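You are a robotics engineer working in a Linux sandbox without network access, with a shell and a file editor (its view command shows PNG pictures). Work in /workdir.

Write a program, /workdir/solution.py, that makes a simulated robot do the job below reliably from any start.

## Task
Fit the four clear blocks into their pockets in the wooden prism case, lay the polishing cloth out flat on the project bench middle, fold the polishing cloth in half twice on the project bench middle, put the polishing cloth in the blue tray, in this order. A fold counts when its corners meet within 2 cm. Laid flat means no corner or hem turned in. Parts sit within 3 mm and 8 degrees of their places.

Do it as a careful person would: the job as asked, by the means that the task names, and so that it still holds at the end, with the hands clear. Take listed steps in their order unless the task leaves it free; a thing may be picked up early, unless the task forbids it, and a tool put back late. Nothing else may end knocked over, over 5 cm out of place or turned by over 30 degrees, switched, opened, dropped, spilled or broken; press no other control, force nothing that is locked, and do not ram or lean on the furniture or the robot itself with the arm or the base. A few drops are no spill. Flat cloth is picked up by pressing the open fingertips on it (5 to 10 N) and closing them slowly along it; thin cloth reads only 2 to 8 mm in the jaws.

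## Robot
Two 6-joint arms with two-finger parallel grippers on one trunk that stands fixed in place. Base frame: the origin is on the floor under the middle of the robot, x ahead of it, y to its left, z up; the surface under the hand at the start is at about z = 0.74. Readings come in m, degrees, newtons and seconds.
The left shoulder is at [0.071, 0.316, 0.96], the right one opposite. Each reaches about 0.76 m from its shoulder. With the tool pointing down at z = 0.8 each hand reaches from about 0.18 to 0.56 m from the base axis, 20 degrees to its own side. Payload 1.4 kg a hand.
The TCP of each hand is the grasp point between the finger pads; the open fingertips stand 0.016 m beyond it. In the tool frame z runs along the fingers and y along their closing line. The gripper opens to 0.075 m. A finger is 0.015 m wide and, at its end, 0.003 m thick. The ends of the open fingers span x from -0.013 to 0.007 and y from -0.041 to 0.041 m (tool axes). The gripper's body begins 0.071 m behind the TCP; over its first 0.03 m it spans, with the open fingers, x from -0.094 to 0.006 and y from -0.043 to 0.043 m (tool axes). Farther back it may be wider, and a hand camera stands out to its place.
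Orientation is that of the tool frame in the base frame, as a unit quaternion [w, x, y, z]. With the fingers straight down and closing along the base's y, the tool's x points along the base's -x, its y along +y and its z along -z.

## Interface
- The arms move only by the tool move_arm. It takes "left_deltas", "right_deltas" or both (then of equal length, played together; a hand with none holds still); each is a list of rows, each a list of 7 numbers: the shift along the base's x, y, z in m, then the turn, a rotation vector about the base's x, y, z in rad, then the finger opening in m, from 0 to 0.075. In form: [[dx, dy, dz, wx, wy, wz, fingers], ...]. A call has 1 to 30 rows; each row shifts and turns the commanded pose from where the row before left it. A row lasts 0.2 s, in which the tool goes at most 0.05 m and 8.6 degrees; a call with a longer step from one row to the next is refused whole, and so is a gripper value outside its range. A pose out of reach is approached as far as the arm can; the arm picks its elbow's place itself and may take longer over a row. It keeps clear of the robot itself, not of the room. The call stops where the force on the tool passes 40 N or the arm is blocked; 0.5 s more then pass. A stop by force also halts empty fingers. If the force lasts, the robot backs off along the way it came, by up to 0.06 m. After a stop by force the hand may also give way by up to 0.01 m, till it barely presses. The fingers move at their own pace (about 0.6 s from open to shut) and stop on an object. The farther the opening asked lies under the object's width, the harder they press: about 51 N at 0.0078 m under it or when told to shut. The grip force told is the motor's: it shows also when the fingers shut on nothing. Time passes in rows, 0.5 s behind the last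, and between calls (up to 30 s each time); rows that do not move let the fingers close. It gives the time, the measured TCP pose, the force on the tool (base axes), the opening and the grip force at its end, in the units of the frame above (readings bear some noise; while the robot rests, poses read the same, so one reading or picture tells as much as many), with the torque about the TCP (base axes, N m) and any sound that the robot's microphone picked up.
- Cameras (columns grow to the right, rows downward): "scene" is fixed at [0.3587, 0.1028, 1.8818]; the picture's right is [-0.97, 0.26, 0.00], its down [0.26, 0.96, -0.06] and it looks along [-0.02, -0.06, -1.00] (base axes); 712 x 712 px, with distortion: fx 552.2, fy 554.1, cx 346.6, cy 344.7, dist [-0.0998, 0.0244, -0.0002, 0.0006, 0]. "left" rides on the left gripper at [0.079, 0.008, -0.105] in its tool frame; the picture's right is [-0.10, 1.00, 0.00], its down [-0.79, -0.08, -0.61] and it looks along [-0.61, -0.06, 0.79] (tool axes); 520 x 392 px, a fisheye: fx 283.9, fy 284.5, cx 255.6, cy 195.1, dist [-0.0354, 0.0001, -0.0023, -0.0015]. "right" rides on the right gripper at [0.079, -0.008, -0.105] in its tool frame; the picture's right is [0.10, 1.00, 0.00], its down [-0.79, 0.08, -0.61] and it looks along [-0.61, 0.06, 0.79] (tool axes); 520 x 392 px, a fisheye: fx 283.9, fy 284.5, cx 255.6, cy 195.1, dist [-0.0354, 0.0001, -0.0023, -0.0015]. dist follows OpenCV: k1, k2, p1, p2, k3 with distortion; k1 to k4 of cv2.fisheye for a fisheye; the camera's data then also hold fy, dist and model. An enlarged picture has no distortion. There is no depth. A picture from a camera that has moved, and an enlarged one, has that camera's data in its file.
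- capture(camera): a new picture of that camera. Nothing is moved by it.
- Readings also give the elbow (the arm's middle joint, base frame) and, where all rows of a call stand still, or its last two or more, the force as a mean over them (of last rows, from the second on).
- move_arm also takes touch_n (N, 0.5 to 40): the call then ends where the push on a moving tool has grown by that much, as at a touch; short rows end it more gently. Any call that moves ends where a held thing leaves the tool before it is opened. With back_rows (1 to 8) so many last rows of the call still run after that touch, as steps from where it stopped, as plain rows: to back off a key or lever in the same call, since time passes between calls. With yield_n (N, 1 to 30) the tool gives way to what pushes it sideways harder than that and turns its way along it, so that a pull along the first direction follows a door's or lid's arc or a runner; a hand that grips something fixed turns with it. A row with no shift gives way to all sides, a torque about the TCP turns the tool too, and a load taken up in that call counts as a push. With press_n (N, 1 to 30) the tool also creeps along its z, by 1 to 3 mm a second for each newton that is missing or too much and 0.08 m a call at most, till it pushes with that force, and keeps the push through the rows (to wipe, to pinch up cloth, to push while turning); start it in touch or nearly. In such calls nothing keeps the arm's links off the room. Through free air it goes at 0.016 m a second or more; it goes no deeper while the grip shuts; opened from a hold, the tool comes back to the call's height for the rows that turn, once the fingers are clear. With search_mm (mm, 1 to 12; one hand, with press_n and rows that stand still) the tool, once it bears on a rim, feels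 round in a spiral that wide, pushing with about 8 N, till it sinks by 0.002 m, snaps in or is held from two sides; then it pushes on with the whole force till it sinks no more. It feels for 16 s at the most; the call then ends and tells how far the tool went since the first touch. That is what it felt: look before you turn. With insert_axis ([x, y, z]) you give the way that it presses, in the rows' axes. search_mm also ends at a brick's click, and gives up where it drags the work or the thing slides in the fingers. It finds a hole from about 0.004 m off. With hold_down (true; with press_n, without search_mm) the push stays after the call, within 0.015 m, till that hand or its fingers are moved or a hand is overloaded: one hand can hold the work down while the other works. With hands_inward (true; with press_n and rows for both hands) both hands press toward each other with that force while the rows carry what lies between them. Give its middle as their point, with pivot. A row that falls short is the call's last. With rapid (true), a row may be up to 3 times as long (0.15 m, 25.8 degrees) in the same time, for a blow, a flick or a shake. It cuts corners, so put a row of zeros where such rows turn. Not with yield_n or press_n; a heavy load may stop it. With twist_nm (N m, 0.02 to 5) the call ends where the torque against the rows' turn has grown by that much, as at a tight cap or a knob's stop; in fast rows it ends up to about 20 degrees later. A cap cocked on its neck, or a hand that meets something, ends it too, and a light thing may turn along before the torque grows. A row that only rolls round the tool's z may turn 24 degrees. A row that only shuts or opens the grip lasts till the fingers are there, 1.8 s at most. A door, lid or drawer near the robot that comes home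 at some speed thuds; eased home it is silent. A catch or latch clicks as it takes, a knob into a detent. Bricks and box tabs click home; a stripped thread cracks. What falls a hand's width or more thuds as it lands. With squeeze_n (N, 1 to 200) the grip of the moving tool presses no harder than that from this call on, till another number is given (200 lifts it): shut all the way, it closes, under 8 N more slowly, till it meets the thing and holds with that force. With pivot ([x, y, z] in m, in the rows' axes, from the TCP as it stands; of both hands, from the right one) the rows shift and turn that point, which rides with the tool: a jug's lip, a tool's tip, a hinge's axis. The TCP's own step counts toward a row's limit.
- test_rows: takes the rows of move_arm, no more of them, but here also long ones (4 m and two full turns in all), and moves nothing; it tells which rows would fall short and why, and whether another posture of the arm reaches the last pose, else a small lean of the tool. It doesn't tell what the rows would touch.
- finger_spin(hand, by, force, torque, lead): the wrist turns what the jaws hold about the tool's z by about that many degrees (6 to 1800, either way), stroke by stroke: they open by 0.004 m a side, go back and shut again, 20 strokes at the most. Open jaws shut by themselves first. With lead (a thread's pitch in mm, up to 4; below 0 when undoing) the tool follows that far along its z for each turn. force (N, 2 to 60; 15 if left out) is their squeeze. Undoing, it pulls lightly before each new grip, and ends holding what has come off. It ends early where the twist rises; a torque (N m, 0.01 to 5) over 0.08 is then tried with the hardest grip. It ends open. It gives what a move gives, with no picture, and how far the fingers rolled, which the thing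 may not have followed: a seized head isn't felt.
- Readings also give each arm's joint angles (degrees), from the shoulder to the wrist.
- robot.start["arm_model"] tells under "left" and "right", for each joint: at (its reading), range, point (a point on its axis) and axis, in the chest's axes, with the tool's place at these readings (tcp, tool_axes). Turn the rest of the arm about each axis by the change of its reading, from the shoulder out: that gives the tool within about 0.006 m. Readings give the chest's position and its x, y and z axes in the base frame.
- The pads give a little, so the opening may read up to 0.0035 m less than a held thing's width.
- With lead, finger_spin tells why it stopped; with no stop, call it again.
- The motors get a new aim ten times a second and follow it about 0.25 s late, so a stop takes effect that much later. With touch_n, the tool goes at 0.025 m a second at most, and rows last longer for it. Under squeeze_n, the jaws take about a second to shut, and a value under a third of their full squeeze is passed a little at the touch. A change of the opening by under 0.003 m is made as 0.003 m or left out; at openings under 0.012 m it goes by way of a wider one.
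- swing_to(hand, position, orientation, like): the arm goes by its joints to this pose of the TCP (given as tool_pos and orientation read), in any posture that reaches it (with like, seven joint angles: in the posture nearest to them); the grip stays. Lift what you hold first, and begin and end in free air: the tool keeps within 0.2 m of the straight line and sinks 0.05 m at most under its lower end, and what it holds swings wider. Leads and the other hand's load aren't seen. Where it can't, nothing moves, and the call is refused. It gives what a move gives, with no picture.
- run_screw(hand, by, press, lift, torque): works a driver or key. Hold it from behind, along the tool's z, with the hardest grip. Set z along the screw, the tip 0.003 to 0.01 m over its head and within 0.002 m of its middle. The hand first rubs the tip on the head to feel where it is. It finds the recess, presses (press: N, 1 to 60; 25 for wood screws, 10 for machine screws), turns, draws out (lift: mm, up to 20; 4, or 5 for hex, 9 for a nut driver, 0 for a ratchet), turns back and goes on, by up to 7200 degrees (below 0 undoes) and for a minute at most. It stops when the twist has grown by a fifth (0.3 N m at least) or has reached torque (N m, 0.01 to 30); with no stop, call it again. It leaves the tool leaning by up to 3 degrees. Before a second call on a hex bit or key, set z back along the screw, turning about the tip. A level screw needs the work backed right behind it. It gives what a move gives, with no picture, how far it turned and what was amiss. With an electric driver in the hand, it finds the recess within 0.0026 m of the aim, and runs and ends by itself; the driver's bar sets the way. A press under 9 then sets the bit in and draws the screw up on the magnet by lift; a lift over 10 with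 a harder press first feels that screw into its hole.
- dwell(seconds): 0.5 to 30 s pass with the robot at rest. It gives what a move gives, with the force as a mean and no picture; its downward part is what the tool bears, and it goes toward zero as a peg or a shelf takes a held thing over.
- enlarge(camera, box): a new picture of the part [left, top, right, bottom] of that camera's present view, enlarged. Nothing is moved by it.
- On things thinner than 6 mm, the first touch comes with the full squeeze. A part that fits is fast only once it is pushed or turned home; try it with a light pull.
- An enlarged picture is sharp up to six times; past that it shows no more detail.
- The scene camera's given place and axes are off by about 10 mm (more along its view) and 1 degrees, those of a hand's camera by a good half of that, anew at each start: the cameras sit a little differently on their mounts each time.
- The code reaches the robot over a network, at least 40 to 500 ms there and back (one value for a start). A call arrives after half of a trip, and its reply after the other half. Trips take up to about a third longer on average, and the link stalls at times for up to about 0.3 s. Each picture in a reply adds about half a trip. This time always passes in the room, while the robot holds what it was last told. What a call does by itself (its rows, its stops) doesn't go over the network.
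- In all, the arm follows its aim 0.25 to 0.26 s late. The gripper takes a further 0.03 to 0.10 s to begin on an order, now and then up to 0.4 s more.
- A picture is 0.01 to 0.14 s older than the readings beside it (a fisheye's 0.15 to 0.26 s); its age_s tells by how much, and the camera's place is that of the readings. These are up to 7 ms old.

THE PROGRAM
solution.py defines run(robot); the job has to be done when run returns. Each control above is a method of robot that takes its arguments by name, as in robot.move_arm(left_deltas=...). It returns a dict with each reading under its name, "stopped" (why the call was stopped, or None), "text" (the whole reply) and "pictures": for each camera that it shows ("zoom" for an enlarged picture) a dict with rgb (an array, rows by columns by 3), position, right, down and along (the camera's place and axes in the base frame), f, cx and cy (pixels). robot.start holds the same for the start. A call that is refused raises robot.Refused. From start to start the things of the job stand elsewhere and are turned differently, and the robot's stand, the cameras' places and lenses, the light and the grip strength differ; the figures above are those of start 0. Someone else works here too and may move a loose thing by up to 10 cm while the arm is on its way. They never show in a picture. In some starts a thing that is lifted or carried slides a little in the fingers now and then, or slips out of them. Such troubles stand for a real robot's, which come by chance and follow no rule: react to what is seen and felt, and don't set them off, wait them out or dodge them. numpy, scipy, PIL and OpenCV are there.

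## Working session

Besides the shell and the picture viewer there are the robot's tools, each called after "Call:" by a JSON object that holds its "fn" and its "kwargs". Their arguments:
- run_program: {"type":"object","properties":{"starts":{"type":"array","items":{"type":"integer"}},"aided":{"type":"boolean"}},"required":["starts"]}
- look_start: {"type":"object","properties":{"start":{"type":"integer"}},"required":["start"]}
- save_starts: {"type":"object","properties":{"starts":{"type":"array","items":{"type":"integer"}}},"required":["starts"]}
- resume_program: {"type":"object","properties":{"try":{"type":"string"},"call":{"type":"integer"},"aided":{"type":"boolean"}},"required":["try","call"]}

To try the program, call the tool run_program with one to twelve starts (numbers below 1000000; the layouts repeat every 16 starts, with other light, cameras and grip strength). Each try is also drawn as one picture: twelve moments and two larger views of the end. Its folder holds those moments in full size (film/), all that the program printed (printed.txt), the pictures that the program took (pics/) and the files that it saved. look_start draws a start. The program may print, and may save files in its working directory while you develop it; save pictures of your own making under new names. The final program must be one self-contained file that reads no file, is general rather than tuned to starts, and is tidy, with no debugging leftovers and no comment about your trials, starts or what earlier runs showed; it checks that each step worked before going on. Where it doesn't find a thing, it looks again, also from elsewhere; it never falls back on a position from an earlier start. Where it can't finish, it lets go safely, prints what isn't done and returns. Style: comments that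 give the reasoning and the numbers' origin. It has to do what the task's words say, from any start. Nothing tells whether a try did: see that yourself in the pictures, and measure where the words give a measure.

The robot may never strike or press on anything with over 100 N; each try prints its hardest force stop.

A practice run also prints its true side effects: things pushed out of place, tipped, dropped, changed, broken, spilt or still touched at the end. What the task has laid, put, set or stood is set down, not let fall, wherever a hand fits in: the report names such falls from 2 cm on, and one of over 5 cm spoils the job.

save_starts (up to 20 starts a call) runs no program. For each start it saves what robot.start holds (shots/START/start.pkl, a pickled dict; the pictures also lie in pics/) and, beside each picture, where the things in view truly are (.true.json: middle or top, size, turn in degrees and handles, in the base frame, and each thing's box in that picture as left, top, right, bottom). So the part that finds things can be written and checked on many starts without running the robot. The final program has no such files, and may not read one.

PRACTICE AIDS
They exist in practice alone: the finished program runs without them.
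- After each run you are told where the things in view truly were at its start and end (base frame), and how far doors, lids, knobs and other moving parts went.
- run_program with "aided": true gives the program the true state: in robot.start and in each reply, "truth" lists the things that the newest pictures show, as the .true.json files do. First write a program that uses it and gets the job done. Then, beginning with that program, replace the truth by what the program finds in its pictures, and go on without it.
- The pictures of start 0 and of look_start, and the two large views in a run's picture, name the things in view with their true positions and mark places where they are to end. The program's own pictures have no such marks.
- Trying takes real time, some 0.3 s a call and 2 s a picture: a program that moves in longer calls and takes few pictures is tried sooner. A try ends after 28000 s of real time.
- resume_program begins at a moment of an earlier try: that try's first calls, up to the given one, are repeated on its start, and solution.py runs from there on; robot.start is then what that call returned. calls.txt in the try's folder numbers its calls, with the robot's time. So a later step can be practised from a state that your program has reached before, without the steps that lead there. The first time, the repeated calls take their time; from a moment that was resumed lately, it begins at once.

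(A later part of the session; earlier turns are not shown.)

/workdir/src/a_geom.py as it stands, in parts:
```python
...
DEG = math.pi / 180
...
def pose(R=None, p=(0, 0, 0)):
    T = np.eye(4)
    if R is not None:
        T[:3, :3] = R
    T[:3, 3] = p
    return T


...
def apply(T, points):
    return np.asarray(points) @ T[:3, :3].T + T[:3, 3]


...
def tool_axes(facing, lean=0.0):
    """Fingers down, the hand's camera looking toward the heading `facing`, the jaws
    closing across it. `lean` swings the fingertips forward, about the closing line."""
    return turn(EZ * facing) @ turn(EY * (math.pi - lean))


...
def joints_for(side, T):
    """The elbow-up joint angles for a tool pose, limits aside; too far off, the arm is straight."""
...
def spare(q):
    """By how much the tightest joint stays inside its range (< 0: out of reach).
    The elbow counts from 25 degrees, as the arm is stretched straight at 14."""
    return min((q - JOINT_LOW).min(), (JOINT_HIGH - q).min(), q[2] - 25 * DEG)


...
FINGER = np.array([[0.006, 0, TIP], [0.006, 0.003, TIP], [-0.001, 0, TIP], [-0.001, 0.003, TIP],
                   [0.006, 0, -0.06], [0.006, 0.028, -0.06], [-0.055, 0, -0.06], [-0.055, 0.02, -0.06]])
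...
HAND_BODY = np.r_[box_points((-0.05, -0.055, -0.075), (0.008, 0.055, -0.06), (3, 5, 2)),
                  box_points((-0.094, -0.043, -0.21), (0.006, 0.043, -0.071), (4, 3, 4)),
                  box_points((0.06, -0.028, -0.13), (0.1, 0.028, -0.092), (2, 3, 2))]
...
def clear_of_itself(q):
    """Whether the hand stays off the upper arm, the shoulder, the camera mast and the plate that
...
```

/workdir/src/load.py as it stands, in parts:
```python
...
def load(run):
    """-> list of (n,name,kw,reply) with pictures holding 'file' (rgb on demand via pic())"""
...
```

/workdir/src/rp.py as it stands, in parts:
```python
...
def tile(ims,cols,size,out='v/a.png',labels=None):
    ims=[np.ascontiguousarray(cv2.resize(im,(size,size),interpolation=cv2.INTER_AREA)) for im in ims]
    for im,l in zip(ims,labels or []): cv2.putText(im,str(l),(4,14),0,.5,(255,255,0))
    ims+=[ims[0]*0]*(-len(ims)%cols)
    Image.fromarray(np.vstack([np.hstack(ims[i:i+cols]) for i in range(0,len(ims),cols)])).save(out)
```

```bash
cd /workdir; cat src/g_plan.py src/f_blocks.py src/dev.py src/e6.py src/rp.py src/load.py
```

```text
# ---------------------------------------------------------------------------
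# Planning how to take a block and where to put it
# ---------------------------------------------------------------------------

PAD = vec(0.0004, 0, 0.009)     # the middle of the pad's last 14 mm (tool axes)
EVEN_LEAN = 18 * DEG            # at this lean the wedge of a finger stands symmetric
CARRY_HEIGHT = 0.046            # over the blocks on the board, and low enough for a slip to do no harm
# A seated block stands 11 mm deep in the foam; the fingertips keep 2.5 mm over that.
TIP_LEVEL = -BLOCK_HEIGHT / 2 + 0.0135

# For each block: the heading of a closing line, a point on it midway between the jaws, the width
# there, and a cost for how poorly it holds. The half-round's corners come last.
JAW_LINES = {
    "triangle": [(a, along(a) * 0.0075, 0.045, 0.0) for a in vec(90, 210, 330) * DEG],
    "half-round": [(90 * DEG, EY * 0.002, 0.028, 0.0), (0.0, EY * -0.0105, 0.056, 4.0)],
    "oblong": [(90 * DEG, np.zeros(3), 0.028, 0.0), (0.0, np.zeros(3), 0.056, 0.3)],
    "round": [(a, np.zeros(3), 0.0373, 0.0) for a in np.arange(11.25, 180, 22.5) * DEG],
}

Grasp = namedtuple("Grasp", "tool width cost seats")    # tool: in the block's frame; seats: leaves its foot free
Move = namedtuple("Move", "cost grasp opening goal seats")


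@functools.cache
def grasps_for(name):
    """All ways to hold a block. The jaws may turn to any angle about their closing line."""
    # Each line: its direction, middle, width and cost, and a direction in which the fingertips are to
    # end at a given level.
    lines = [(along(angle), middle, width, cost, EZ, TIP_LEVEL) for angle, middle, width, cost in JAW_LINES[name]]
    # To turn over a block that lies on its side: by its ends at half height, or by its two bases.
    if name == "half-round":
        lines.append((EX, np.zeros(3), 0.056, 2.0, EY, -0.0108))
    else:
        lines += [(axis, middle, width, cost + 0.5, None, None) for axis, middle, width, cost, _, _ in lines]
    lines.append((EZ, np.zeros(3), BLOCK_HEIGHT, 3.0, None, None))
    grasps = []
    for axis, middle, width, cost, up, level in lines:
        for y, angle in itertools.product((axis, -axis), np.arange(0, 360, 6) * DEG):
            z = turn(y * angle) @ (EX if axis is EZ else -EZ)
            R = np.array([np.cross(y, z), y, z]).T
            tool = pose(R, middle - R @ PAD)
            if up is not None:
                tool = shifted(tool, up * (level - (apply(tool, FINGER[:4]) @ up).min()))
            if up is None or z @ up < -0.65:
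                grasps.append(Grasp(tool, width, cost, up is EZ))
    return grasps


def way_out(T):
    """Upward, as nearly as that keeps the jaws in the planes of what they straddle."""
    return unit(EZ - T[:3, 1] * T[2, 1])


def lowest_of(name, T):
    return apply(T, BLOCKS[name].corners)[:, 2].min()


def pose_cost(room, hand, T, opening, ignore):
    """How awkward it is to come down to the tool pose T with this opening; infinite if it can't be."""
    if T[2, 2] > -0.45:
        return math.inf
    above = shifted(T, way_out(T) * 0.04)
    slack = min(spare(hand.joints(T)), spare(hand.joints(above)))
    if slack < 2 * DEG:
        return math.inf
    fingers = finger_points(opening)
    tips = room.clearance(apply(T, fingers), ignore)
    if tips < 0.0003:
        return math.inf
    tips = min(tips + 0.004, room.clearance(apply(between(T, above, 0.3), fingers), ignore))
    body = room.body_clearance(hand, T)
    if tips < 0.001 or body < 0.005 or not clear_of_itself(hand.joints(T)):
        return math.inf
    lean = math.atan2(-T[2, 0], -T[2, 2])
    return (((lean - EVEN_LEAN / 2) / (25 * DEG)) ** 2 + max(0, 1 - slack / (15 * DEG)) * 1.5
            + max(0, 1 - body / 0.025) * 2 + max(0, 1 - tips / 0.004) + (T[2, 1] / 0.5) ** 2)


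class Planner:
    """Chooses moves for one block, given where everything is now."""

    def __init__(self, room, hand, name):
        self.room, self.hand, self.name, self.known = room, hand, name, {}

    def cost(self, T, opening):
        key = (np.round(T[:3] * 2000).astype(int).tobytes(), round(opening, 4))
            self.known[key] = pose_cost(self.room, self.hand, T, opening, (self.name,))

    def picks(self, block, grasps):
        """(cost, grasp, opening) for the grasps that can take the block where it lies; the jaws
        come down 8 mm wide of it on each side, or 4 mm where it is tight."""
        found = []
        for grasp in grasps:
            for extra, surcharge in ((0.016, 0.0), (0.008, 1.0)):
                cost = self.cost(block @ grasp.tool, grasp.width + extra)
                if cost < math.inf:
                    found.append((cost + grasp.cost + surcharge, grasp, grasp.width + extra))
                    break
        return sorted(found, key=lambda pick: pick[0])

    def seatings(self, grasp, pocket):
        """(cost, the block's pose) for each way round in which this grasp can seat it."""
        count = SYMMETRY[self.name]
        goals = [pocket @ pose(turn(EZ * 2 * math.pi * i / count)) for i in range(count)]
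        costs = [(self.cost(goal @ grasp.tool, grasp.width + 0.006), goal) for goal in goals]
        return [(cost, goal) for cost, goal in costs if cost < math.inf]

    def roll_cost(self, A, B):
        return abs(self.hand.joints(A)[5] - self.hand.joints(B)[5]) / (180 * DEG)

    def direct_moves(self, block, pocket):
        grasps = [grasp for grasp in grasps_for(self.name) if grasp.seats]
        return sorted((Move(cost + seating + self.roll_cost(block @ grasp.tool, goal @ grasp.tool), grasp, opening, goal, True)
                       for cost, grasp, opening in self.picks(block, grasps)
                       for seating, goal in self.seatings(grasp, pocket)), key=lambda move: move.cost)

    def free_spots(self, near):
        """Level places for a block, well clear of all else and in easy reach, on the board or the bench."""
        room, spots = self.room, []
        for x, y in itertools.product(np.arange(room.front + 0.06, room.front + 0.42, 0.02), np.arange(0.15, room.left - 0.1, 0.02)):
            on_board = room.within("board", vec(x, y, 0)) > 0.03
            spot = vec(x, y, BENCH_Z + BOARD_HEIGHT * on_board)
            ring = at_height(np.r_[arc(0.035, 0, 315, 7), [[0, 0]]], 0.005) + spot
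            space = room.clearance(ring, (self.name, "board") if on_board else (self.name,), bench=False)
            if space > 0.012:
                reach = np.linalg.norm(spot[:2] - self.hand.shoulder[:2])
                spots.append((((reach - 0.38) / 0.1) ** 2 + np.linalg.norm(spot - near) * 3 + (0.03 - space) * 60, spot))
        chosen = []
        for cost, spot in sorted(spots, key=lambda item: item[0]):
            if len(chosen) < 5 and all(np.linalg.norm(spot - other) > 0.06 for _, other in chosen):
                chosen.append((cost, spot))
        return chosen

    def seating_grasps(self, pocket):
        """(cost, grasp) for the grasps that can seat the block, the best first."""
        return sorted(((min(cost for cost, _ in found) + grasp.cost, grasp) for grasp in grasps_for(self.name)
                       if grasp.seats for found in [self.seatings(grasp, pocket)] if found), key=lambda item: item[0])

    def detours(self, block, pocket, picks):
        """Moves that lay the block flat somewhere from where another grasp can seat it. A block that
        is turned over may be let go on its edge up to 30 degrees short: it then settles by itself."""
        seating = self.seating_grasps(pocket)[:12]
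        tilts = [np.eye(3)]
        if block[2, 2] < 0.7:
            down = block[:3, :3].T @ -EZ
            tilts += [turn(unit(np.cross(down, -EZ)) * angle) for angle in vec(10, 20, 30) * DEG]
        moves = []
        for (spot_cost, spot), yaw in itertools.product(self.free_spots(block[:3, 3]), np.arange(0, 360, 30) * DEG):
            flat = level_pose(spot[0], spot[1], spot[2] + BLOCK_HEIGHT / 2, yaw)
            onward = min((cost + self.cost(flat @ grasp.tool, grasp.width + 0.016) for cost, grasp in seating), default=math.inf)
            for tilt, flip in itertools.product(tilts if onward < math.inf else [], (0, 1) if len(tilts) > 1 else (0,)):
                turned = turn(EY * math.pi * flip)
                goal = pose(flat[:3, :3] @ (turned @ tilt.T if flip else tilt), flat[:3, 3])
                goal = raised(goal, spot[2] - lowest_of(self.name, goal))
                for cost, grasp, opening in picks:
                    cost += self.cost(goal @ grasp.tool, grasp.width + 0.008) + (1 - tilt[2, 2]) * 12
                    if cost < math.inf:
                        cost += self.roll_cost(block @ grasp.tool, goal @ grasp.tool)
                        moves.append(Move(cost + onward + spot_cost + 1, grasp, opening, goal, False))
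        return sorted(moves, key=lambda move: move.cost)

    def moves(self, block, pocket):
        """The moves that bring the block nearer to its pocket, the best first."""
        moves = self.direct_moves(block, pocket)
        if not moves or moves[0].cost > 4.5:
            picks = self.picks(block, grasps_for(self.name))
            moves += self.detours(block, pocket, picks[:40] if block[2, 2] < 0.7 else picks[:8])
        return sorted(moves, key=lambda move: move.cost)


# ---------------------------------------------------------------------------
# Finding the clear blocks. They tint what lies behind them blue-green, so their outline is a step in
# colour; the pose is the one whose outline has that step all round, in all views.
# ---------------------------------------------------------------------------

COARSE_BLOCKS = {name: block_shape(name, 0.0065) for name in BLOCKS}


def top_of(name):
    """The upper part of a block, which stands out light against the foam once it is seated."""
    prism = block_shape(name)
    prism.cue, prism.wire = darkness, [column[prism.wire[0][:, 2] > 0.003] for column in prism.wire]
    return prism


BLOCK_TOPS = {name: top_of(name) for name in BLOCKS}


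def tint_steps(view, blur):
    """The slope of the tint, scaled so that a clean step reads as its height. `blur` is in pixels."""
    image = cv2.GaussianBlur(lack_of_tint(view.rgb.astype(np.float32)), (0, 0), blur)
    steps = np.dstack(np.gradient(image)[::-1]) * blur * math.sqrt(2 * math.pi)
    known = np.ones(image.shape, np.float32) if view.blind is None else (view.blind == 0).astype(np.float32)
    known[[0, -1]] = known[:, [0, -1]] = 0
    return np.dstack([steps, known]).astype(np.float32)


def outline_scores(prism, R, p, views, steps):
    """For many poses (R, p) at once: the share of the outline that lies on a step, from -1 to 1."""
    points, ways, first, second = prism.wire
    found, length = np.zeros(len(p)), np.full(len(p), 2.0)
    for view, image in zip(views, steps):
        eye = np.einsum("nji,nj->ni", R, view.T[:3, 3] - p)
        pose_of, k = np.nonzero((eye @ first.T - (points * first).sum(1)) * (eye @ second.T - (points * second).sum(1)) < 0)
        rays = points[k] - eye[pose_of]
        across = np.cross(ways[k], rays) / np.linalg.norm(rays, axis=1, keepdims=True)
        across *= np.sign((across * (first + second)[k]).sum(1))[:, None]
        to_camera = (view.T[:3, :3].T @ R)[pose_of]
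        cells = np.clip(np.round(view.pixels_of(np.einsum("nij,nj->ni", to_camera, rays))), 0, view.size - 1).astype(int)
        normals = np.einsum("nij,nj->ni", to_camera[:, :2], across)
        values = image[cells[:, 1], cells[:, 0]]
        size = np.linalg.norm(normals, axis=1) + 1e-9
        step, aslant = (values[:, :2] * normals).sum(1) / size, cross2(values[:, :2], normals) / size
        # The faintest true edge, a block's near foot on the wood, is a step of about 0.04.
        found += np.bincount(pose_of, np.tanh((step - 0.7 * np.abs(aslant)) / 0.05) * size * values[:, 2], len(p))
        length += np.bincount(pose_of, size * (0.3 + 0.7 * values[:, 2]), len(p))
    return found / length


def resting_guesses(name, spot, levels, count, random):
    """Poses in which a block may lie about a spot: on its base or a side, some propped on an edge."""
    sides = heading(sides_of(OUTLINES[name])[1].T)[random.integers(len(OUTLINES[name]), size=count)]
    if name == "half-round":
        sides[::2] = -math.pi / 2       # its one flat side is likelier than its many facets
    on_side = random.random(count) < 0.3
    props = random.uniform(-1, 1, (count, 3)) * vec(0.45, 0.45, 0) * (random.random((count, 1)) < 0.5)
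    R = (Rotation.from_rotvec(props) * Rotation.from_euler(
        "zyz", np.c_[-sides, on_side * math.pi / 2, random.uniform(0, 2 * math.pi, count)])).as_matrix()
    heights = BENCH_Z + random.choice(levels, count) - (R[:, 2] @ BLOCKS[name].corners.T).min(1)
    return R, at_height(spot[:2] + random.normal(0, 0.007, (count, 2)), heights)


def best_pose(name, R, p, views, stages, random, spreads=FREE, axes=np.eye(3)):
    """Breeds the guesses (R, p) toward the best outline score. `stages` lists (blur in m, the
    views' steps at that blur). Gives the pose and its score."""
    for blur, steps in stages:
        for _ in range(3):
            scores = outline_scores(COARSE_BLOCKS[name], R, p, views, steps)
            best = np.argsort(-scores)[:40]
            parents = best[(random.random(400) ** 2 * len(best)).astype(int)]
            change = random.normal(0, 1, (400, 6)) * spreads * blur * random.uniform(0.2, 1.2, (400, 1))
            R = np.r_[R[best], Rotation.from_rotvec(change[:, 3:] @ axes.T / 0.02).as_matrix() @ R[parents]]
            p = np.r_[p[best], p[parents] + change[:, :3] @ axes.T]
    return pose(R[0], p[0]), scores.max()


def stages_for(views, spot, blurs=(0.003, 0.0015, 0.0008)):
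    scales = [view.f[0] / np.linalg.norm(view.T[:3, 3] - spot) for view in views]
    return [(blur, [tint_steps(view, max(1.2, blur * scale)) for view, scale in zip(views, scales)]) for blur in blurs]


def upright(T):
    """The same block with its own z upward: each outline is its own mirror image in x."""
    return T if T[2, 2] >= 0 else T @ pose(turn(EY * math.pi))


def identify(names, spot, levels, views, random):
    """Each named block's best pose about a spot, as {name: (share of its edges found, pose)}.
    `levels` are the heights over the bench of what it may rest on."""
    stages, results = stages_for(views, spot), {}
    for name in names:
        starts = [best_pose(name, *resting_guesses(name, spot, levels, 5000, random), views, stages, random)[0]]
        if name == "oblong":        # on its side it is only 2 mm narrower and higher: try both
            starts.append(starts[0] @ pose(turn(EX * math.pi / 2)))
        T, share = max((fit_shape(BLOCKS[name], T, views, (0.002, 0.0012, 0.0008, 0.0006)) for T in starts), key=lambda fit: fit[1])
        results[name] = share, upright(T)
    return results

# ---- development only
import pickle as _pk, time as _tm
class Rec:
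    """wraps the robot; logs all replies"""
    def __init__(s, robot):
        s.r=robot; s.start=robot.start; s.Refused=robot.Refused; s.n=0; s.f=open('log.pkl','wb'); s.truth={}
        s.keep('start',{},robot.start); s.t0=_tm.time()
    def keep(s,name,kw,r):
        for t in r.get('truth',[]): s.truth[t['name']]=t
        d={k:v for k,v in r.items() if k!='pictures'}
        d['pictures']={c:{a:b for a,b in p.items() if a!='rgb'} for c,p in r.get('pictures',{}).items()}
        _pk.dump((s.n,name,kw,d),s.f); s.f.flush()
    def note(s,_n,**kw):
        _pk.dump((s.n,'note:'+_n,kw,{}),s.f); s.f.flush()
    def __getattr__(s,name):
        f=getattr(s.r,name)
        def g(**kw):
            r=f(**kw); s.n+=1; s.last=r; s.keep(name,kw,r); return r
        return g
np.set_printoptions(precision=4,suppress=True,linewidth=170)
_LOG=[None]
def log(*a):
    if _LOG[0] is None: _LOG[0]=open('log.txt','w')
    print(*a,file=_LOG[0]); _LOG[0].flush()
S6=vec(1e3,1e3,1e3,57.3,57.3,57.3)
def szoom(rig,c,half):
    u=rig.scene.project(vec(*c)); k=half*rig.scene.f[0]/np.linalg.norm(rig.scene.T[:3,3]-vec(*c))
    return rig.robot.enlarge(camera='scene',box=[int(v) for v in np.clip(np.r_[u-k,u+k],0,711)])
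def run(robot):
    robot=Rec(robot); rig=Rig(robot); place=Place(rig)
    try:
        place.get_ready(); log('ready',robot.n,robot.last.get('t'),_tm.time()-robot.t0)
        robot.note('cal',hands=[(h.base,h.offsets,h.mount) for h in rig.hands],scene=rig.scene.T,front=place.room.front,left=place.room.left,things={n:T for n,(p,T) in place.room.things.items()})
        BlockJob(place).work()
        place.park(); rig.look(None,ball(place.pose_of(CASE)[:3,3],0.13))
    except Exception:
        import traceback; log(traceback.format_exc())
    log('end',robot.n,_tm.time()-robot.t0)
import sys,json,time,glob; sys.path.insert(0,'/workdir/src'); from load import *
for f in sorted(glob.glob('/workdir/src/[a-z]_*.py'))+['/workdir/src/dev.py']: exec(compile(open(f).read(),f,'exec'))
class Fake: pass
def replay(run,setup=None):
    L=load(run); rb=Fake(); st=dict(L[0][3]); st['pictures']={c:pic(p) for c,p in st['pictures'].items()}; rb.start=st
    rig=Rig(rb); out=[]; truth={t['name']:t for t in st.get('truth',[])}; what=None
    if setup: setup(rig)
    for n,name,kw,r in L[1:]:
        if name=='note:target': what=kw['what']
        if 'left_tool_pos' in r: rig.note(r)
        truth.update({t['name']:t for t in r.get('truth',[])})
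        if name in('capture','enlarge'):
            p=pic(list(r['pictures'].values())[0]); h={'left':rig.left,'right':rig.right}.get(kw['camera'])
            v=h.own_view(p) if h else View(p)
            if not h: v.T=rig.scene.T
            v.what=what; what=None; v.n=n; v.hand=h; v.truth=dict(truth); v.file=p['file']; out.append(v)
    return rig,out,truth
def tpose(t): return level_pose(*t['centre'][:2],BENCH_Z,t['yaw']*DEG)
NAMES={'triangle':'triangular prism','half-round':'half-round block','oblong':'oblong block','round':'round block'}
def replay6(s):
    C=pickle.load(open('/workdir/v/cal6.pkl','rb'))[s]
    def setup(rig):
        for h,c in zip(rig.hands,C[0]): h.base,h.offsets,h.mount=c
        rig.scene.T=C[1]
    return replay(f'/workdir/runs/006_start{s}',setup)+(C,)
def replay_cal(run):
    L=load(run); cal=[kw for n,name,kw,r in L if name=='note:cal'][0]
    def setup(rig):
        for h,c in zip(rig.hands,cal['hands']): h.base,h.offsets,h.mount=c
        rig.scene.T=cal['scene']
    rig,V,tr=replay(run,setup); return L,cal,rig,{v.n:v for v in V},tr
def draw(v,shape,T,k=1):
    im=cv2.resize(v.rgb,None,fx=k,fy=k,interpolation=cv2.INTER_CUBIC)
    p,_,_=shape.edges(apply(inverse(T),v.T[:3,3]))
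    for u in v.project(apply(T,p)): cv2.circle(im,tuple(np.round((u+.5)*k-.5).astype(int)),1,(255,0,0),-1)
    return im
def tile(ims,cols,size,out='v/a.png',labels=None):
    ims=[np.ascontiguousarray(cv2.resize(im,(size,size),interpolation=cv2.INTER_AREA)) for im in ims]
    for im,l in zip(ims,labels or []): cv2.putText(im,str(l),(4,14),0,.5,(255,255,0))
    ims+=[ims[0]*0]*(-len(ims)%cols)
    Image.fromarray(np.vstack([np.hstack(ims[i:i+cols]) for i in range(0,len(ims),cols)])).save(out)
import pickle, glob, os, numpy as np
from PIL import Image
def load(run):
    """-> list of (n,name,kw,reply) with pictures holding 'file' (rgb on demand via pic())"""
    L=[]
    with open(os.path.join(run,'log.pkl'),'rb') as f:
        while True:
            try: L.append(pickle.load(f))
            except Exception: break
    files={}
    for f in sorted(glob.glob(run+'/pics/*.png'),key=lambda f:int(os.path.basename(f).split('_')[0])):
        files.setdefault(os.path.basename(f).split('_')[1][:-4],[]).append(f)
    need={}
    for n,name,kw,r in L:
        for c in r.get('pictures',{}): need[c]=need.get(c,0)+1
    for c in files:
        extra=len(files[c])-need.get(c,0)
        if extra>0: files[c]=files[c][extra:]
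    for n,name,kw,r in L:
        for c,p in r.get('pictures',{}).items():
            p['file']=files[c].pop(0) if files.get(c) else None
    return L
def pic(p):
    p=dict(p); p['rgb']=np.array(Image.open(p['file']).convert('RGB')); return p
def shots(L):
    """(n, camera asked for, picture, last readings, truth)"""
    out=[]; last=None; truth={}
    for n,name,kw,r in L:
        if 'left_tool_pos' in r: last=r
        truth=dict(truth); truth.update({t['name']:t for t in r.get('truth',[])})
        if name in('capture','enlarge'):
            out.append((n,kw['camera'],list(r['pictures'].values())[0],last,truth))
    return out
```

```bash
cd /workdir; ls runs shots v | head -120; cat src/e2.py; cat src/e3.py; cat src/e7.py
```

```text
runs:
002_start0
003_start1
003_start14
003_start3
004_start2
005_start1
005_start10
005_start5
006_start0
006_start1
006_start10
006_start12
006_start3
006_start5
006_start7
006_start9
007_start0
007_start9
008_start1
008_start10
008_start12
008_start5
009_start0
009_start12
009_start2
009_start3
009_start7
009_start9
010_start0

shots:
0
1
10
11
12
13
14
15
2
3
4
5
6
7
8
9

v:
G.npy
a.png
blocks.pkl
cal.pkl
cal6.pkl
lin.pkl
m0.png
m1.png
m2.png
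m3.png
sight.pkl
def run(robot):
    robot=Rec(robot); rig=Rig(robot); L,R=rig.hands
    def st(tag,h=L):
        log(robot.n,tag,'at',h.reading[:3,3],'err',gap(h.command,h.reading)*S6,'F',h.force,'open',h.opening)
    def look(tag):
        szoom(rig,(c0[0]+0.03,c0[1]+0.02,0.76),0.3); t=robot.truth['polishing cloth']; log(robot.n,tag,t['own_corners'],t['lies_open'],t['top_z'])
    t=robot.truth['polishing cloth']; c0=np.array(t['centre']); C=np.array(t['own_corners'])
    rig.play({R:sweep('right',R.aim,pose(tool_axes(1.2,0.9),(c0[0]-0.05,c0[1]-0.3,0.9))),L:sweep('left',L.aim,pose(tool_axes(0),(c0[0]-0.1,c0[1]+0.2,0.9)))})
    look('start')
    # touch test on the bare bench
    A=pose(tool_axes(0),(c0[0]+0.1,c0[1]+0.17,0.79))
    rig.move(L,raised(A,0.1),A,grip=0.03); st('above')
    log(rig.move(L,raised(A,-0.06),speed=0.02,touch_n=3)); st('touch')
    rig.move(L,raised(L.aim,0.03)); st('up')
    log(rig.move(L,raised(L.aim,-0.025))); st('down')
    log(rig.play({L:[L.aim]*10},press_n=7)); st('press')
    log(rig.play({L:[L.aim]*10},{L:np.linspace(0.03,0,10)},press_n=7)); st('press shut')
    rig.move(L,raised(L.aim,0.03)); st('up')
    rig.move(L,raised(L.aim,0.1),grip=0.04); st('up')
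    # top corner: pinch from above
    p=C[3]+vec(0.012,-0.005,0)
    A=pose(tool_axes(-0.3),(p[0],p[1],0.85))
    rig.move(L,A,grip=0.03); robot.capture(camera='left')
    rig.move(L,raised(A,-0.85+0.775),speed=0.08); robot.capture(camera='left'); st('at corner')
    rig.set_grip(L,0,6); st('shut'); robot.capture(camera='left')
    for z in (0.87,0.97):
        rig.move(L,pose(tool_axes(-0.3),(p[0],p[1],z)),speed=0.12); look('lift'); robot.capture(camera='right')
    rig.move(L,pose(tool_axes(-0.3,0.8),(p[0]+0.05,p[1],1.07)),speed=0.12); look('lift'); robot.capture(camera='right')
    rig.move(L,pose(tool_axes(-0.3,1.0),(p[0]+0.05,p[1],1.2)),speed=0.12); look('lift'); robot.capture(camera='right');robot.capture(camera='left'); st('hang')
    log(_tm.time()-robot.t0)
    rig.move(L,pose(tool_axes(-0.3,1.0),(p[0]+0.25,p[1],1.1)),pose(tool_axes(-0.3,0.3),(p[0]-0.05,p[1]+0.05,0.85)),pose(tool_axes(-0.3,0),(p[0]-0.08,p[1]+0.1,0.78)),speed=0.12); look('laid'); robot.capture(camera='right')
    rig.set_grip(L,0.04); rig.move(L,shifted(L.aim,vec(-0.02,0.05,0.1)),shifted(L.aim,vec(-0.02,0.25,0.15))); look('free')
    log(_tm.time()-robot.t0)
def run(robot):
    robot=Rec(robot); rig=Rig(robot); L,R=rig.hands; rng=np.random.default_rng(2)
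    def st(tag,h=L):
        log(robot.n,tag,'err',(gap(h.aim,h.at)*S6).round(1),'dq',((h.links-joints_for(h.side,h.aim))/DEG).round(2),'lead',(h.lead/LAG).round(1))
    case=np.array(robot.truth['wooden prism case']['centre']); tray=np.array(robot.truth['blue tray']['centre'])
    rig.play({R:sweep('right',R.aim,pose(tool_axes(-0.9),(0.17,-0.5,0.95))),L:sweep('left',L.aim,pose(tool_axes(-0.5),(0.25,0.2,0.95)))})
    szoom(rig,case,0.12); szoom(rig,tray,0.19)
    def poses(h,c,d0,d1,N):
        az=heading(c-h.shoulder); Ts=[]
        while len(Ts)<N:
            Rm=turn(rng.normal(0,0.1,3))@tool_axes(az+rng.uniform(-1.8,1.8),rng.uniform(-0.4,0.4))
            d=Rm@unit(vec(-0.61+rng.uniform(0.25,0.35),rng.uniform(-.1,.1),0.79+0.15))
            p=c-d*rng.uniform(d0,d1)-Rm@h.mount[:3,3]; T=pose(Rm,p)
            if h.reaches(T,margin=4*DEG) and p[2]>0.80 and apply(T,vec(-0.07,0,-0.25))[1]<c[1]+0.12 and apply(T,h.mount[:3,3])[0]>0.17: Ts.append(T)
        Ts.sort(key=lambda T:joints_for(h.side,T)[5]+rng.normal(0,0.3)); return Ts
    for T in poses(R,tray,0.3,0.4,12):
        rig.play({R:eased(R.aim,sweep('right',R.aim,T))}); st('R',R); robot.capture(camera='right')
    for T in poses(L,case,0.17,0.24,8):
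        rig.play({L:eased(L.aim,sweep('left',L.aim,T))}); st('L')
        for i in range(3): rig.settle(L,within=0.0003,tries=1); st(' settle')
        v=View(robot.capture(camera='left')['pictures']['left']); u=v.project(case)
        robot.enlarge(camera='left',box=[int(x) for x in np.clip(np.r_[u-100,u+100],0,[519,391,519,391])])
    for i in range(8):
        rig.move(L,shifted(L.aim,rng.normal(0,0.001,3))); st('small')
        for i in range(2): rig.settle(L,within=0.0003,tries=1); st(' settle')
def run(robot):
    robot=Rec(robot)
    for i in range(8): robot.capture(camera='left')
    for d in (0.5,0.5,1,1,2,4):
        robot.dwell(seconds=d); robot.capture(camera='left'); robot.capture(camera='left')
```

View /workdir/start0/pics/000_scene.png

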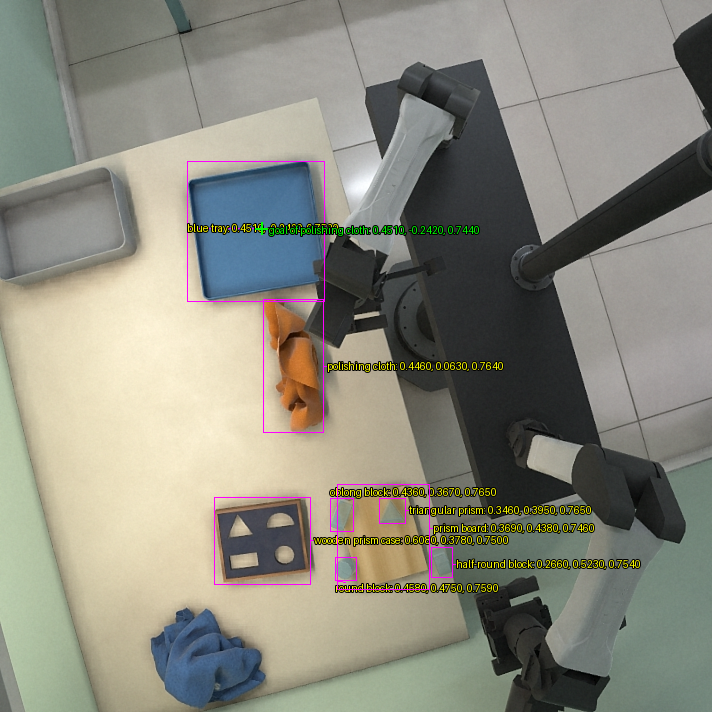

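```bash
cd /workdir; python3 - <<'E'
import json,glob,numpy as np
np.set_printoptions(precision=3,suppress=True,linewidth=200)
for s in range(16):
    f=glob.glob(f'shots/{s}/pics/*scene.true.json')[0]
    d=json.load(open(f))
    T={t['name']:t for t in (d if isinstance(d,list) else d.get('things',d.get('truth')))}
    if s==0:
        for k,v in T.items(): print(k,v)
    c=T['polishing cloth']
    print(s,'cloth',c['centre'],'tray',T['blue tray']['centre'][:2],T['blue tray'].get('yaw'),'case',T['wooden prism case']['centre'][:2],T['wooden prism case'].get('yaw'),'board',T['prism board']['centre'][:2], T['prism board'].get('yaw'))
    print('    ',np.array(c['own_corners']).ravel())
E
ls runs/002_start0 runs/002_start0/pics runs/004_start2 runs/004_start2/pics| head -100
```

```text
wooden prism case {'name': 'wooden prism case', 'centre': [0.608, 0.378, 0.75], 'size': [0.176, 0.146, 0.021], 'yaw': 172.0, 'tilt': 0, 'foot_top_z': [0.74, 0.761], 'box': [214, 497, 310, 584]}
triangular prism {'name': 'triangular prism', 'centre': [0.346, 0.395, 0.765], 'size': [0.052, 0.045, 0.026], 'yaw': -70.0, 'tilt': 0, 'foot_top_z': [0.752, 0.778], 'box': [379, 498, 405, 523]}
half-round block {'name': 'half-round block', 'centre': [0.266, 0.523, 0.754], 'size': [0.056, 0.028, 0.026], 'yaw': -86.0, 'tilt': 90, 'foot_top_z': [0.74, 0.768], 'box': [431, 547, 452, 577]}
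oblong block {'name': 'oblong block', 'centre': [0.436, 0.367, 0.765], 'size': [0.056, 0.028, 0.026], 'yaw': -126.0, 'tilt': 0, 'foot_top_z': [0.752, 0.778], 'box': [330, 498, 353, 531]}
round block {'name': 'round block', 'centre': [0.458, 0.475, 0.759], 'size': [0.038, 0.038, 0.026], 'yaw': -96.0, 'tilt': 24, 'foot_top_z': [0.739, 0.78], 'box': [335, 557, 356, 580]}
polishing cloth {'name': 'polishing cloth', 'centre': [0.446, 0.063, 0.764], 'corners': [[0.478, -0.09, 0.741], [0.492, 0.179, 0.745], [0.423, 0.174, 0.756], [0.435, -0.082, 0.741]], 'top_z': 0.815, 'own_corners': [[0.435, 0.18, 0.741], [0.477, 0.101, 0.741], [0.435, -0.082, 0.741], [0.411, 0.116, 0.776]], 'lies_open': 0.17, 'box': [263, 299, 323, 432]}
cloth tray {'name': 'cloth tray', 'top': [0.451, -0.242, 0.744], 'size': [0.254, 0.254], 'yaw': -96.0}
prism board {'name': 'prism board', 'centre': [0.369, 0.438, 0.746], 'size': [0.18, 0.145, 0.012], 'yaw': -90.0, 'tilt': 0, 'foot_top_z': [0.74, 0.752], 'box': [337, 484, 429, 589]}
blue tray {'name': 'blue tray', 'centre': [0.451, -0.242, 0.752], 'size': [0.26, 0.26, 0.025], 'yaw': -96.0, 'tilt': 0, 'foot_top_z': [0.74, 0.765], 'box': [187, 161, 324, 301]}
0 cloth [0.446, 0.063, 0.764] tray [0.451, -0.242] -96.0 case [0.608, 0.378] 172.0 board [0.369, 0.438] -90.0
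     [ 0.435  0.18   0.741  0.477  0.101  0.741  0.435 -0.082  0.741  0.411  0.116  0.776]
1 cloth [0.346, 0.164, 0.765] tray [0.323, -0.115] -101.0 case [0.455, 0.56] -88.0 board [0.271, 0.538] -93.0
     [0.335 0.28  0.741 0.378 0.201 0.741 0.335 0.019 0.741 0.312 0.217 0.777]
2 cloth [0.396, 0.213, 0.764] tray [0.411, -0.144] -91.0 case [0.528, 0.671] -106.0 board [0.303, 0.538] -83.0
     [0.385 0.33  0.741 0.427 0.251 0.741 0.385 0.068 0.741 0.361 0.266 0.776]
3 cloth [0.346, 0.163, 0.764] tray [0.33, -0.138] -86.0 case [0.478, 0.462] -102.0 board [0.268, 0.542] -92.0
     [0.335 0.28  0.741 0.377 0.201 0.741 0.335 0.018 0.741 0.311 0.216 0.776]
4 cloth [0.446, 0.113, 0.764] tray [0.437, -0.179] -104.0 case [0.574, 0.419] -19.0 board [0.353, 0.484] -92.0
     [ 0.435  0.23   0.741  0.477  0.151  0.741  0.435 -0.032  0.741  0.411  0.166  0.776]
5 cloth [0.446, 0.064, 0.765] tray [0.425, -0.159] -96.0 case [0.569, 0.393] -80.0 board [0.37, 0.44] -90.0
     [ 0.435  0.18   0.741  0.478  0.1    0.741  0.422 -0.05   0.749  0.41   0.113  0.775]
6 cloth [0.346, 0.213, 0.764] tray [0.317, -0.072] -96.0 case [0.467, 0.598] -123.0 board [0.25, 0.575] -94.0
     [0.335 0.33  0.741 0.377 0.251 0.741 0.335 0.068 0.741 0.311 0.266 0.776]
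7 cloth [0.445, 0.066, 0.766] tray [0.425, -0.175] -83.0 case [0.571, 0.495] 68.0 board [0.369, 0.438] -90.0
     [ 0.434  0.179  0.744  0.477  0.101  0.741  0.42  -0.048  0.766  0.412  0.118  0.773]
8 cloth [0.346, 0.213, 0.764] tray [0.331, -0.141] -101.0 case [0.476, 0.53] -94.0 board [0.269, 0.588] -90.0
     [0.335 0.33  0.741 0.377 0.251 0.741 0.335 0.068 0.741 0.311 0.266 0.776]
9 cloth [0.346, 0.213, 0.764] tray [0.309, -0.127] -91.0 case [0.45, 0.683] -87.0 board [0.269, 0.588] -90.0
     [0.335 0.33  0.741 0.377 0.251 0.741 0.335 0.068 0.741 0.311 0.266 0.776]
10 cloth [0.446, 0.065, 0.765] tray [0.417, -0.199] -93.0 case [0.568, 0.445] -100.0 board [0.369, 0.438] -90.0
     [ 0.435  0.18   0.741  0.478  0.101  0.741  0.422 -0.059  0.752  0.41   0.115  0.773]
11 cloth [0.446, 0.063, 0.764] tray [0.407, -0.223] -93.0 case [0.553, 0.467] -103.0 board [0.364, 0.43] -91.0
     [ 0.435  0.18   0.741  0.477  0.101  0.741  0.435 -0.082  0.741  0.411  0.116  0.776]
12 cloth [0.395, 0.214, 0.766] tray [0.371, -0.008] -89.0 case [0.515, 0.494] 67.0 board [0.319, 0.588] -90.0
     [0.385 0.33  0.741 0.428 0.251 0.741 0.391 0.075 0.745 0.36  0.265 0.772]
13 cloth [0.396, 0.166, 0.765] tray [0.382, -0.097] -100.0 case [0.499, 0.6] 177.0 board [0.319, 0.538] -90.0
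     [0.385 0.28  0.741 0.427 0.201 0.741 0.373 0.042 0.754 0.36  0.216 0.774]
14 cloth [0.346, 0.163, 0.764] tray [0.317, -0.178] -90.0 case [0.447, 0.531] -87.0 board [0.266, 0.517] -95.0
     [0.335 0.28  0.741 0.377 0.201 0.741 0.335 0.018 0.741 0.311 0.216 0.776]
15 cloth [0.346, 0.163, 0.764] tray [0.329, -0.192] -94.0 case [0.468, 0.458] -158.0 board [0.252, 0.534] -90.0
     [0.335 0.28  0.741 0.377 0.201 0.741 0.335 0.018 0.741 0.311 0.216 0.776]
runs/002_start0:
calls.txt
film
film.png
pics
printed.txt
solution.py

runs/002_start0/pics:
000_left.json
000_left.png
000_right.json
000_right.png
000_scene.json
000_scene.png
002_zoom.json
002_zoom.png
003_zoom.json
003_zoom.png
004_zoom.json
004_zoom.png
010_left.json
010_left.png
011_zoom.json
011_zoom.png
012_zoom.json
012_zoom.png

runs/004_start2:
calls.txt
film
film.png
log.pkl
log.txt
pics
printed.txt
solution.py

runs/004_start2/pics:
000_left.json
000_left.png
000_right.json
000_right.png
000_scene.json
000_scene.png
002_zoom.json
002_zoom.png
015_left.json
015_left.png
018_left.json
018_left.png
021_left.json
021_left.png
023_zoom.json
023_zoom.png
024_right.json
024_right.png
027_zoom.json
027_zoom.png
028_right.json
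028_right.png
030_zoom.json
030_zoom.png
031_right.json
031_right.png
034_zoom.json
034_zoom.png
035_right.json
035_right.png
036_left.json
036_left.png
040_zoom.json
040_zoom.png
041_right.json
041_right.png
045_zoom.json
045_zoom.png
```

```bash
cd /workdir; python3 - <<'E'
import sys; sys.path.insert(0,'src')
from rp import *
fs=['002_zoom','023_zoom','027_zoom','030_zoom','034_zoom','040_zoom','045_zoom','035_right','018_left']
tile([np.array(Image.open(f'runs/004_start2/pics/{f}.png').convert('RGB')) for f in fs],3,520,labels=fs)
E
cat runs/004_start2/log.txt | tail -20; cat runs/004_start2/calls.txt | tail -32 | cut -c1-150
```

```text
5 up at [0.4891 0.3815 0.7743] err [ -8.8     -1.4    -11.4     -0.3394   2.178   -0.0042] F [ 0.7  1.3 -0.1] open 0.0295
None
6 down at [0.5011 0.3838 0.7702] err [ 3.2     0.9     9.5     0.1134 -0.5732  0.0013] F [-0.1 -0.4 -0.3] open 0.0295
None
7 press at [0.4988 0.3833 0.7546] err [0. 0. 0. 0. 0. 0.] F [-0.44 -0.37  3.47] open 0.0295
None
8 press shut at [0.5007 0.3839 0.7546] err [0. 0. 0. 0. 0. 0.] F [ 0.41 -0.36  7.44] open 0.0
9 up at [0.4921 0.3818 0.7579] err [ -8.6     -2.1    -26.7     -0.4555   2.0634   0.1137] F [ 0.5 -0.1 -0.7] open 0.0
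10 up at [0.4915 0.3811 0.8534] err [ -9.2     -2.8    -31.2     -0.5694   2.4074   0.1131] F [-2.  -0.2  0.6] open 0.04
14 at corner at [0.373  0.2578 0.7598] err [  0.      -3.2    -15.2     -0.2544   0.6181   0.3936] F [-1.   0.2  2.8] open 0.0299
15 shut at [0.3721 0.2581 0.7587] err [ -0.9     -2.9    -16.3     -0.141    0.601    0.3936] F [-0.07 -0.01  2.78] open 0.0022
18 lift [[0.352, 0.33, 0.741], [0.431, 0.253, 0.742], [0.384, 0.064, 0.741], [0.348, 0.266, 0.823]] 0.18 0.834
21 lift [[0.314, 0.256, 0.816], [0.431, 0.255, 0.742], [0.386, 0.066, 0.741], [0.349, 0.266, 0.922]] 0.17 0.934
24 lift [[0.431, 0.236, 0.919], [0.496, 0.274, 0.744], [0.501, 0.288, 0.753], [0.415, 0.259, 1.017]] 0.11 1.045
27 lift [[0.428, 0.228, 1.052], [0.484, 0.277, 0.858], [0.51, 0.276, 0.889], [0.421, 0.256, 1.147]] 0.11 1.18
29 hang at [0.418  0.2574 1.1742] err [ -5.      -3.6    -25.8      0.7347   1.36    -0.0824] F [-1.   0.4 -2. ] open 0.0022
138.37209939956665
32 laid [[0.305, 0.27, 0.741], [0.606, 0.331, 0.747], [0.573, 0.242, 0.741], [0.271, 0.358, 0.742]] 0.36 0.78
36 free [[0.296, 0.281, 0.741], [0.606, 0.331, 0.746], [0.572, 0.243, 0.741], [0.261, 0.349, 0.741]] 0.38 0.78
183.55800199508667
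5 11.9 s move_arm
6 13.0 s move_arm
7 16.0 s move_arm
8 18.9 s move_arm
9 20.2 s move_arm
10 21.8 s move_arm
11 23.8 s move_arm
12 24.2 s capture
13 26.4 s move_arm
14 26.9 s capture
15 30.9 s move_arm
16 31.4 s capture
17 33.4 s move_arm
18 33.8 s enlarge
19 34.5 s capture
20 36.7 s move_arm
21 37.2 s enlarge
22 37.8 s capture
23 40.5 s move_arm
24 41.0 s enlarge
25 41.7 s capture
26 44.1 s move_arm
27 44.6 s enlarge
28 45.2 s capture
29 45.9 s capture
30 53.2 s move_arm
31 54.4 s move_arm
32 54.9 s enlarge
33 55.5 s capture
34 57.1 s move_arm
35 60.0 s move_arm
36 60.4 s enlarge
```

View /workdir/v/a.png

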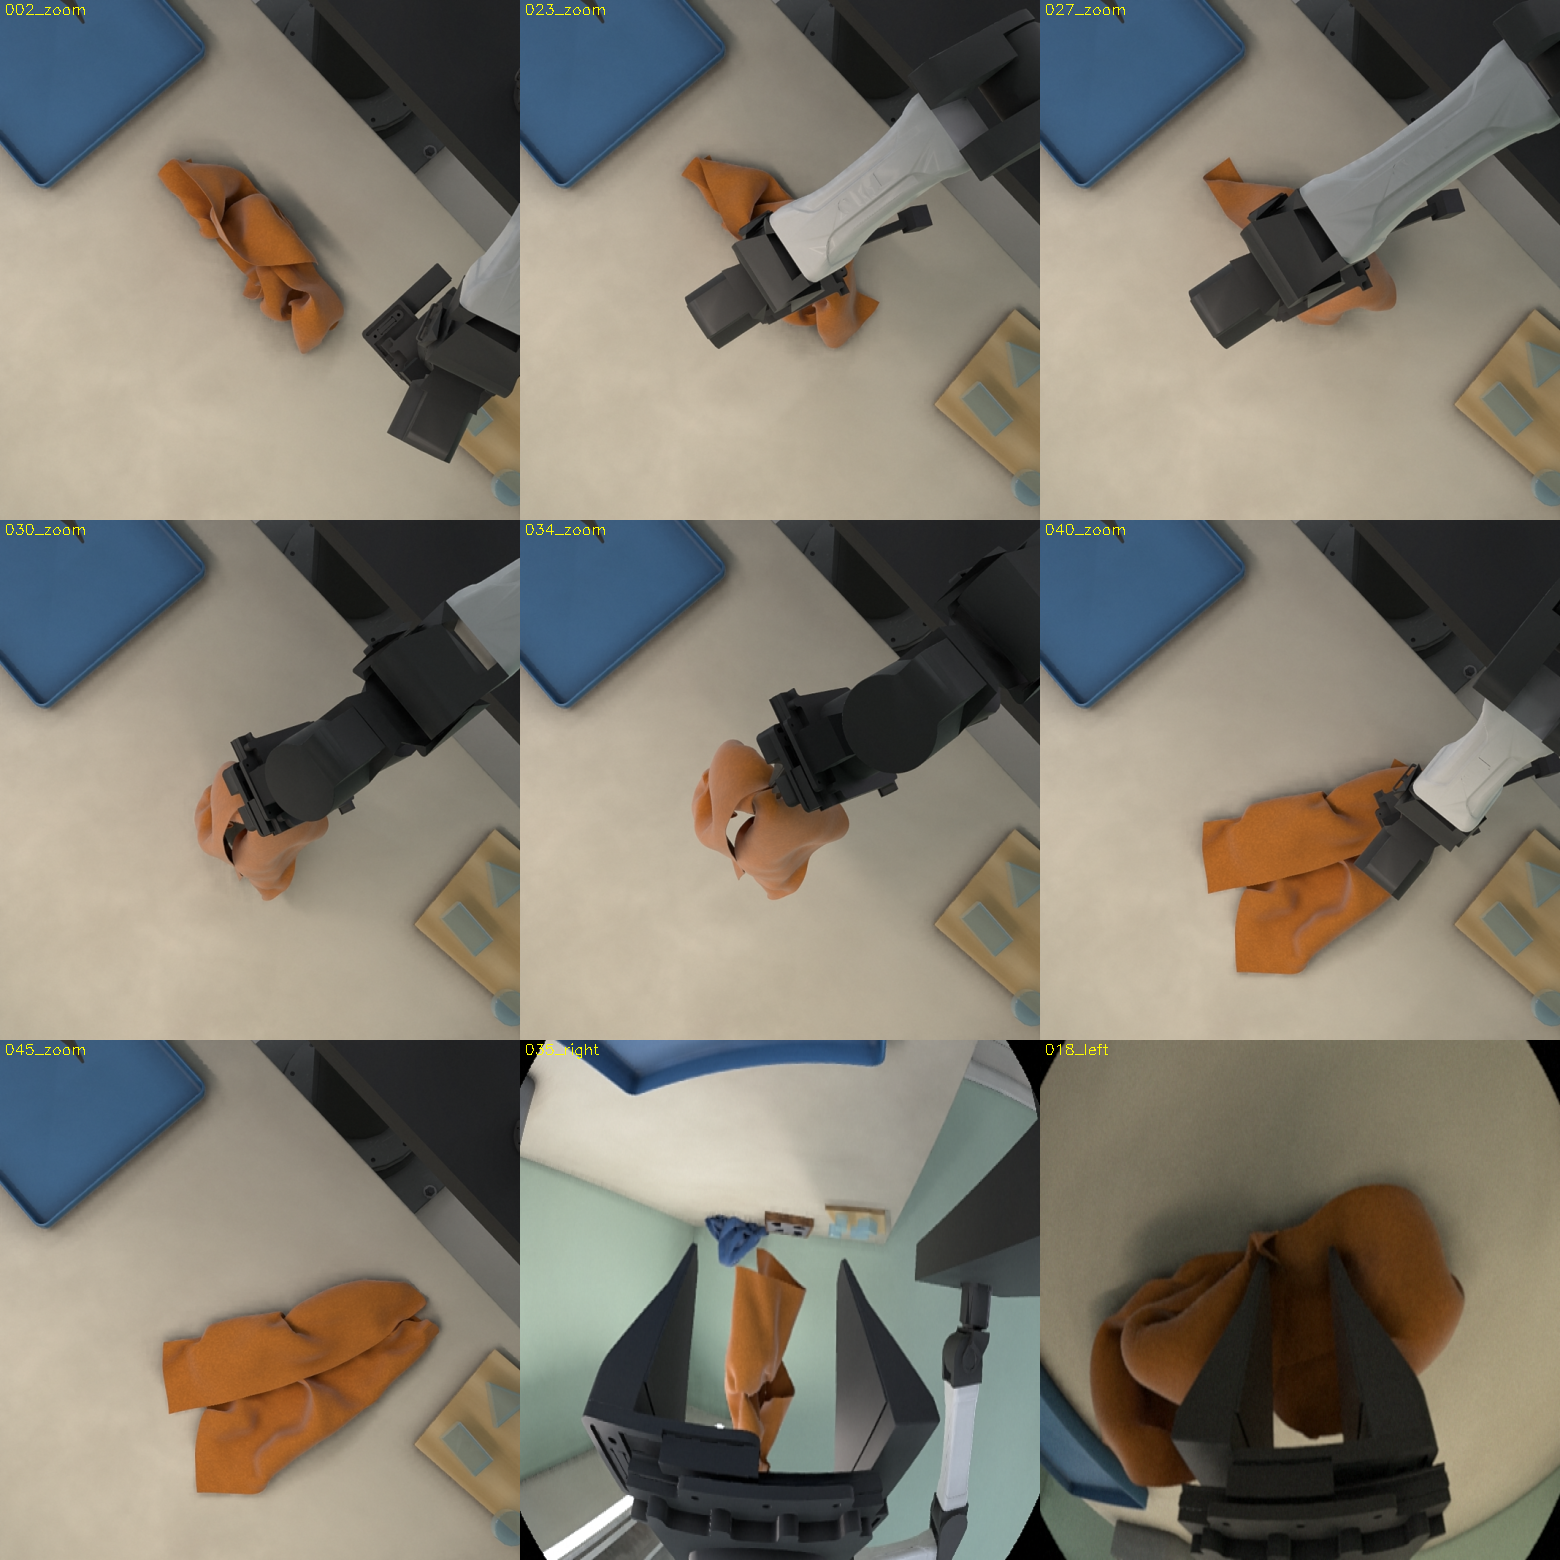

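```bash
cd /workdir; cat > src/t30.py <<'E'
from rp import *
def ok(T,m=3*DEG):
    q=joints_for('left',T); return spare(q)>=m and clear_of_itself(q)
for z in (0.757,0.85,0.95,1.05,1.1,1.15,1.2,1.25,1.3):
    s=f'z={z}: '
    for lean in (-20,0,15,30,45,60,75,90):
        rs=[r for r in np.arange(0.1,0.85,0.01) if ok(pose(tool_axes(-0.5,lean*DEG),(0.06+r*math.cos(-.5),0.3+r*math.sin(-.5),z)))]
        s+=f' {lean}:'+(f'{rs[0]:.2f}-{rs[-1]:.2f}' if rs else '  --   ')
    print(s)
# lowest body point vs lean
for lean in (0,15,30,40,45,50,60):
    T=pose(tool_axes(0,lean*DEG),(0,0,0)); tip=apply(T,FINGER[:4])[:,2].min(); print(lean,round(apply(T,HAND_BODY)[:,2].min()-tip,3))
import pickle
C=pickle.load(open('/workdir/v/cal6.pkl','rb')); print(C.keys(), len(C[0]))
for s in (0,2,3,7,12):
    L=load(f'/workdir/runs/009_start{s}'); cal=[kw for n,name,kw,r in L if name=='note:cal'][0]; print(s,cal['front'],cal['left'],[ (h[1]/DEG).round(1) for h in cal['hands']])
E
cd src; python3 t30.py
```

```text
z=0.757:  -20:0.16-0.40 0:0.18-0.48 15:0.28-0.55 30:0.31-0.61 45:0.29-0.67 60:0.33-0.71 75:0.48-0.74 90:0.60-0.74
z=0.85:  -20:0.17-0.36 0:0.18-0.47 15:0.21-0.53 30:0.23-0.60 45:0.29-0.66 60:0.32-0.71 75:0.36-0.75 90:0.55-0.76
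z=0.95:  -20:0.15-0.22 0:0.16-0.40 15:0.18-0.49 30:0.21-0.56 45:0.24-0.63 60:0.25-0.69 75:0.28-0.74 90:0.36-0.77
z=1.05:  -20:  --    0:  --    15:0.15-0.39 30:0.10-0.50 45:0.13-0.58 60:0.21-0.65 75:0.23-0.71 90:0.23-0.75
z=1.1:  -20:  --    0:  --    15:  --    30:0.15-0.45 45:0.10-0.54 60:0.13-0.62 75:0.17-0.69 90:0.20-0.73
z=1.15:  -20:  --    0:  --    15:  --    30:0.27-0.32 45:0.13-0.48 60:0.13-0.58 75:0.15-0.65 90:0.17-0.71
z=1.2:  -20:  --    0:  --    15:  --    30:  --    45:0.20-0.41 60:0.13-0.52 75:0.15-0.61 90:0.17-0.68
z=1.25:  -20:  --    0:  --    15:  --    30:  --    45:  --    60:0.15-0.45 75:0.15-0.56 90:0.17-0.64
z=1.3:  -20:  --    0:  --    15:  --    30:  --    45:  --    60:0.28-0.31 75:0.15-0.49 90:0.17-0.59
0 0.076
15 0.073
30 0.047
40 0.022
45 0.01
50 -0.003
60 -0.027
dict_keys([0, 1, 3, 5, 7, 9, 10, 12]) 7
0 0.261 0.6980000000000007 [array([-0.3,  1.3, -1.7, -2.1, -0.7, -1.7]), array([-0.5,  0.8,  0.6, -1.6, -0.8,  4.9])]
2 0.20700000000000002 0.8480000000000009 [array([-0.2,  1.3,  0.7,  0. ,  0.2,  0.2]), array([ 0. ,  0.6, -0.8, -2.7, -2. , -1.5])]
3 0.132 0.7970000000000008 [array([ 0.1,  0.8,  0.5,  1.1,  0.4, -3.4]), array([ 0.2,  1.2,  1.5,  0. ,  1.9, -0.3])]
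7 0.243 0.6950000000000007 [array([-0.7,  1.4,  0.7,  2.9, -3. ,  1.5]), array([ 0.3,  0.7,  0.1, -0.4,  0.8,  1.1])]
12 0.21 0.8420000000000009 [array([-0.6,  1.3,  0.6, -1.9, -2.9, -0.4]), array([ 0.1,  0.9,  0.1, -1.8,  1.6, -0.6])]
```

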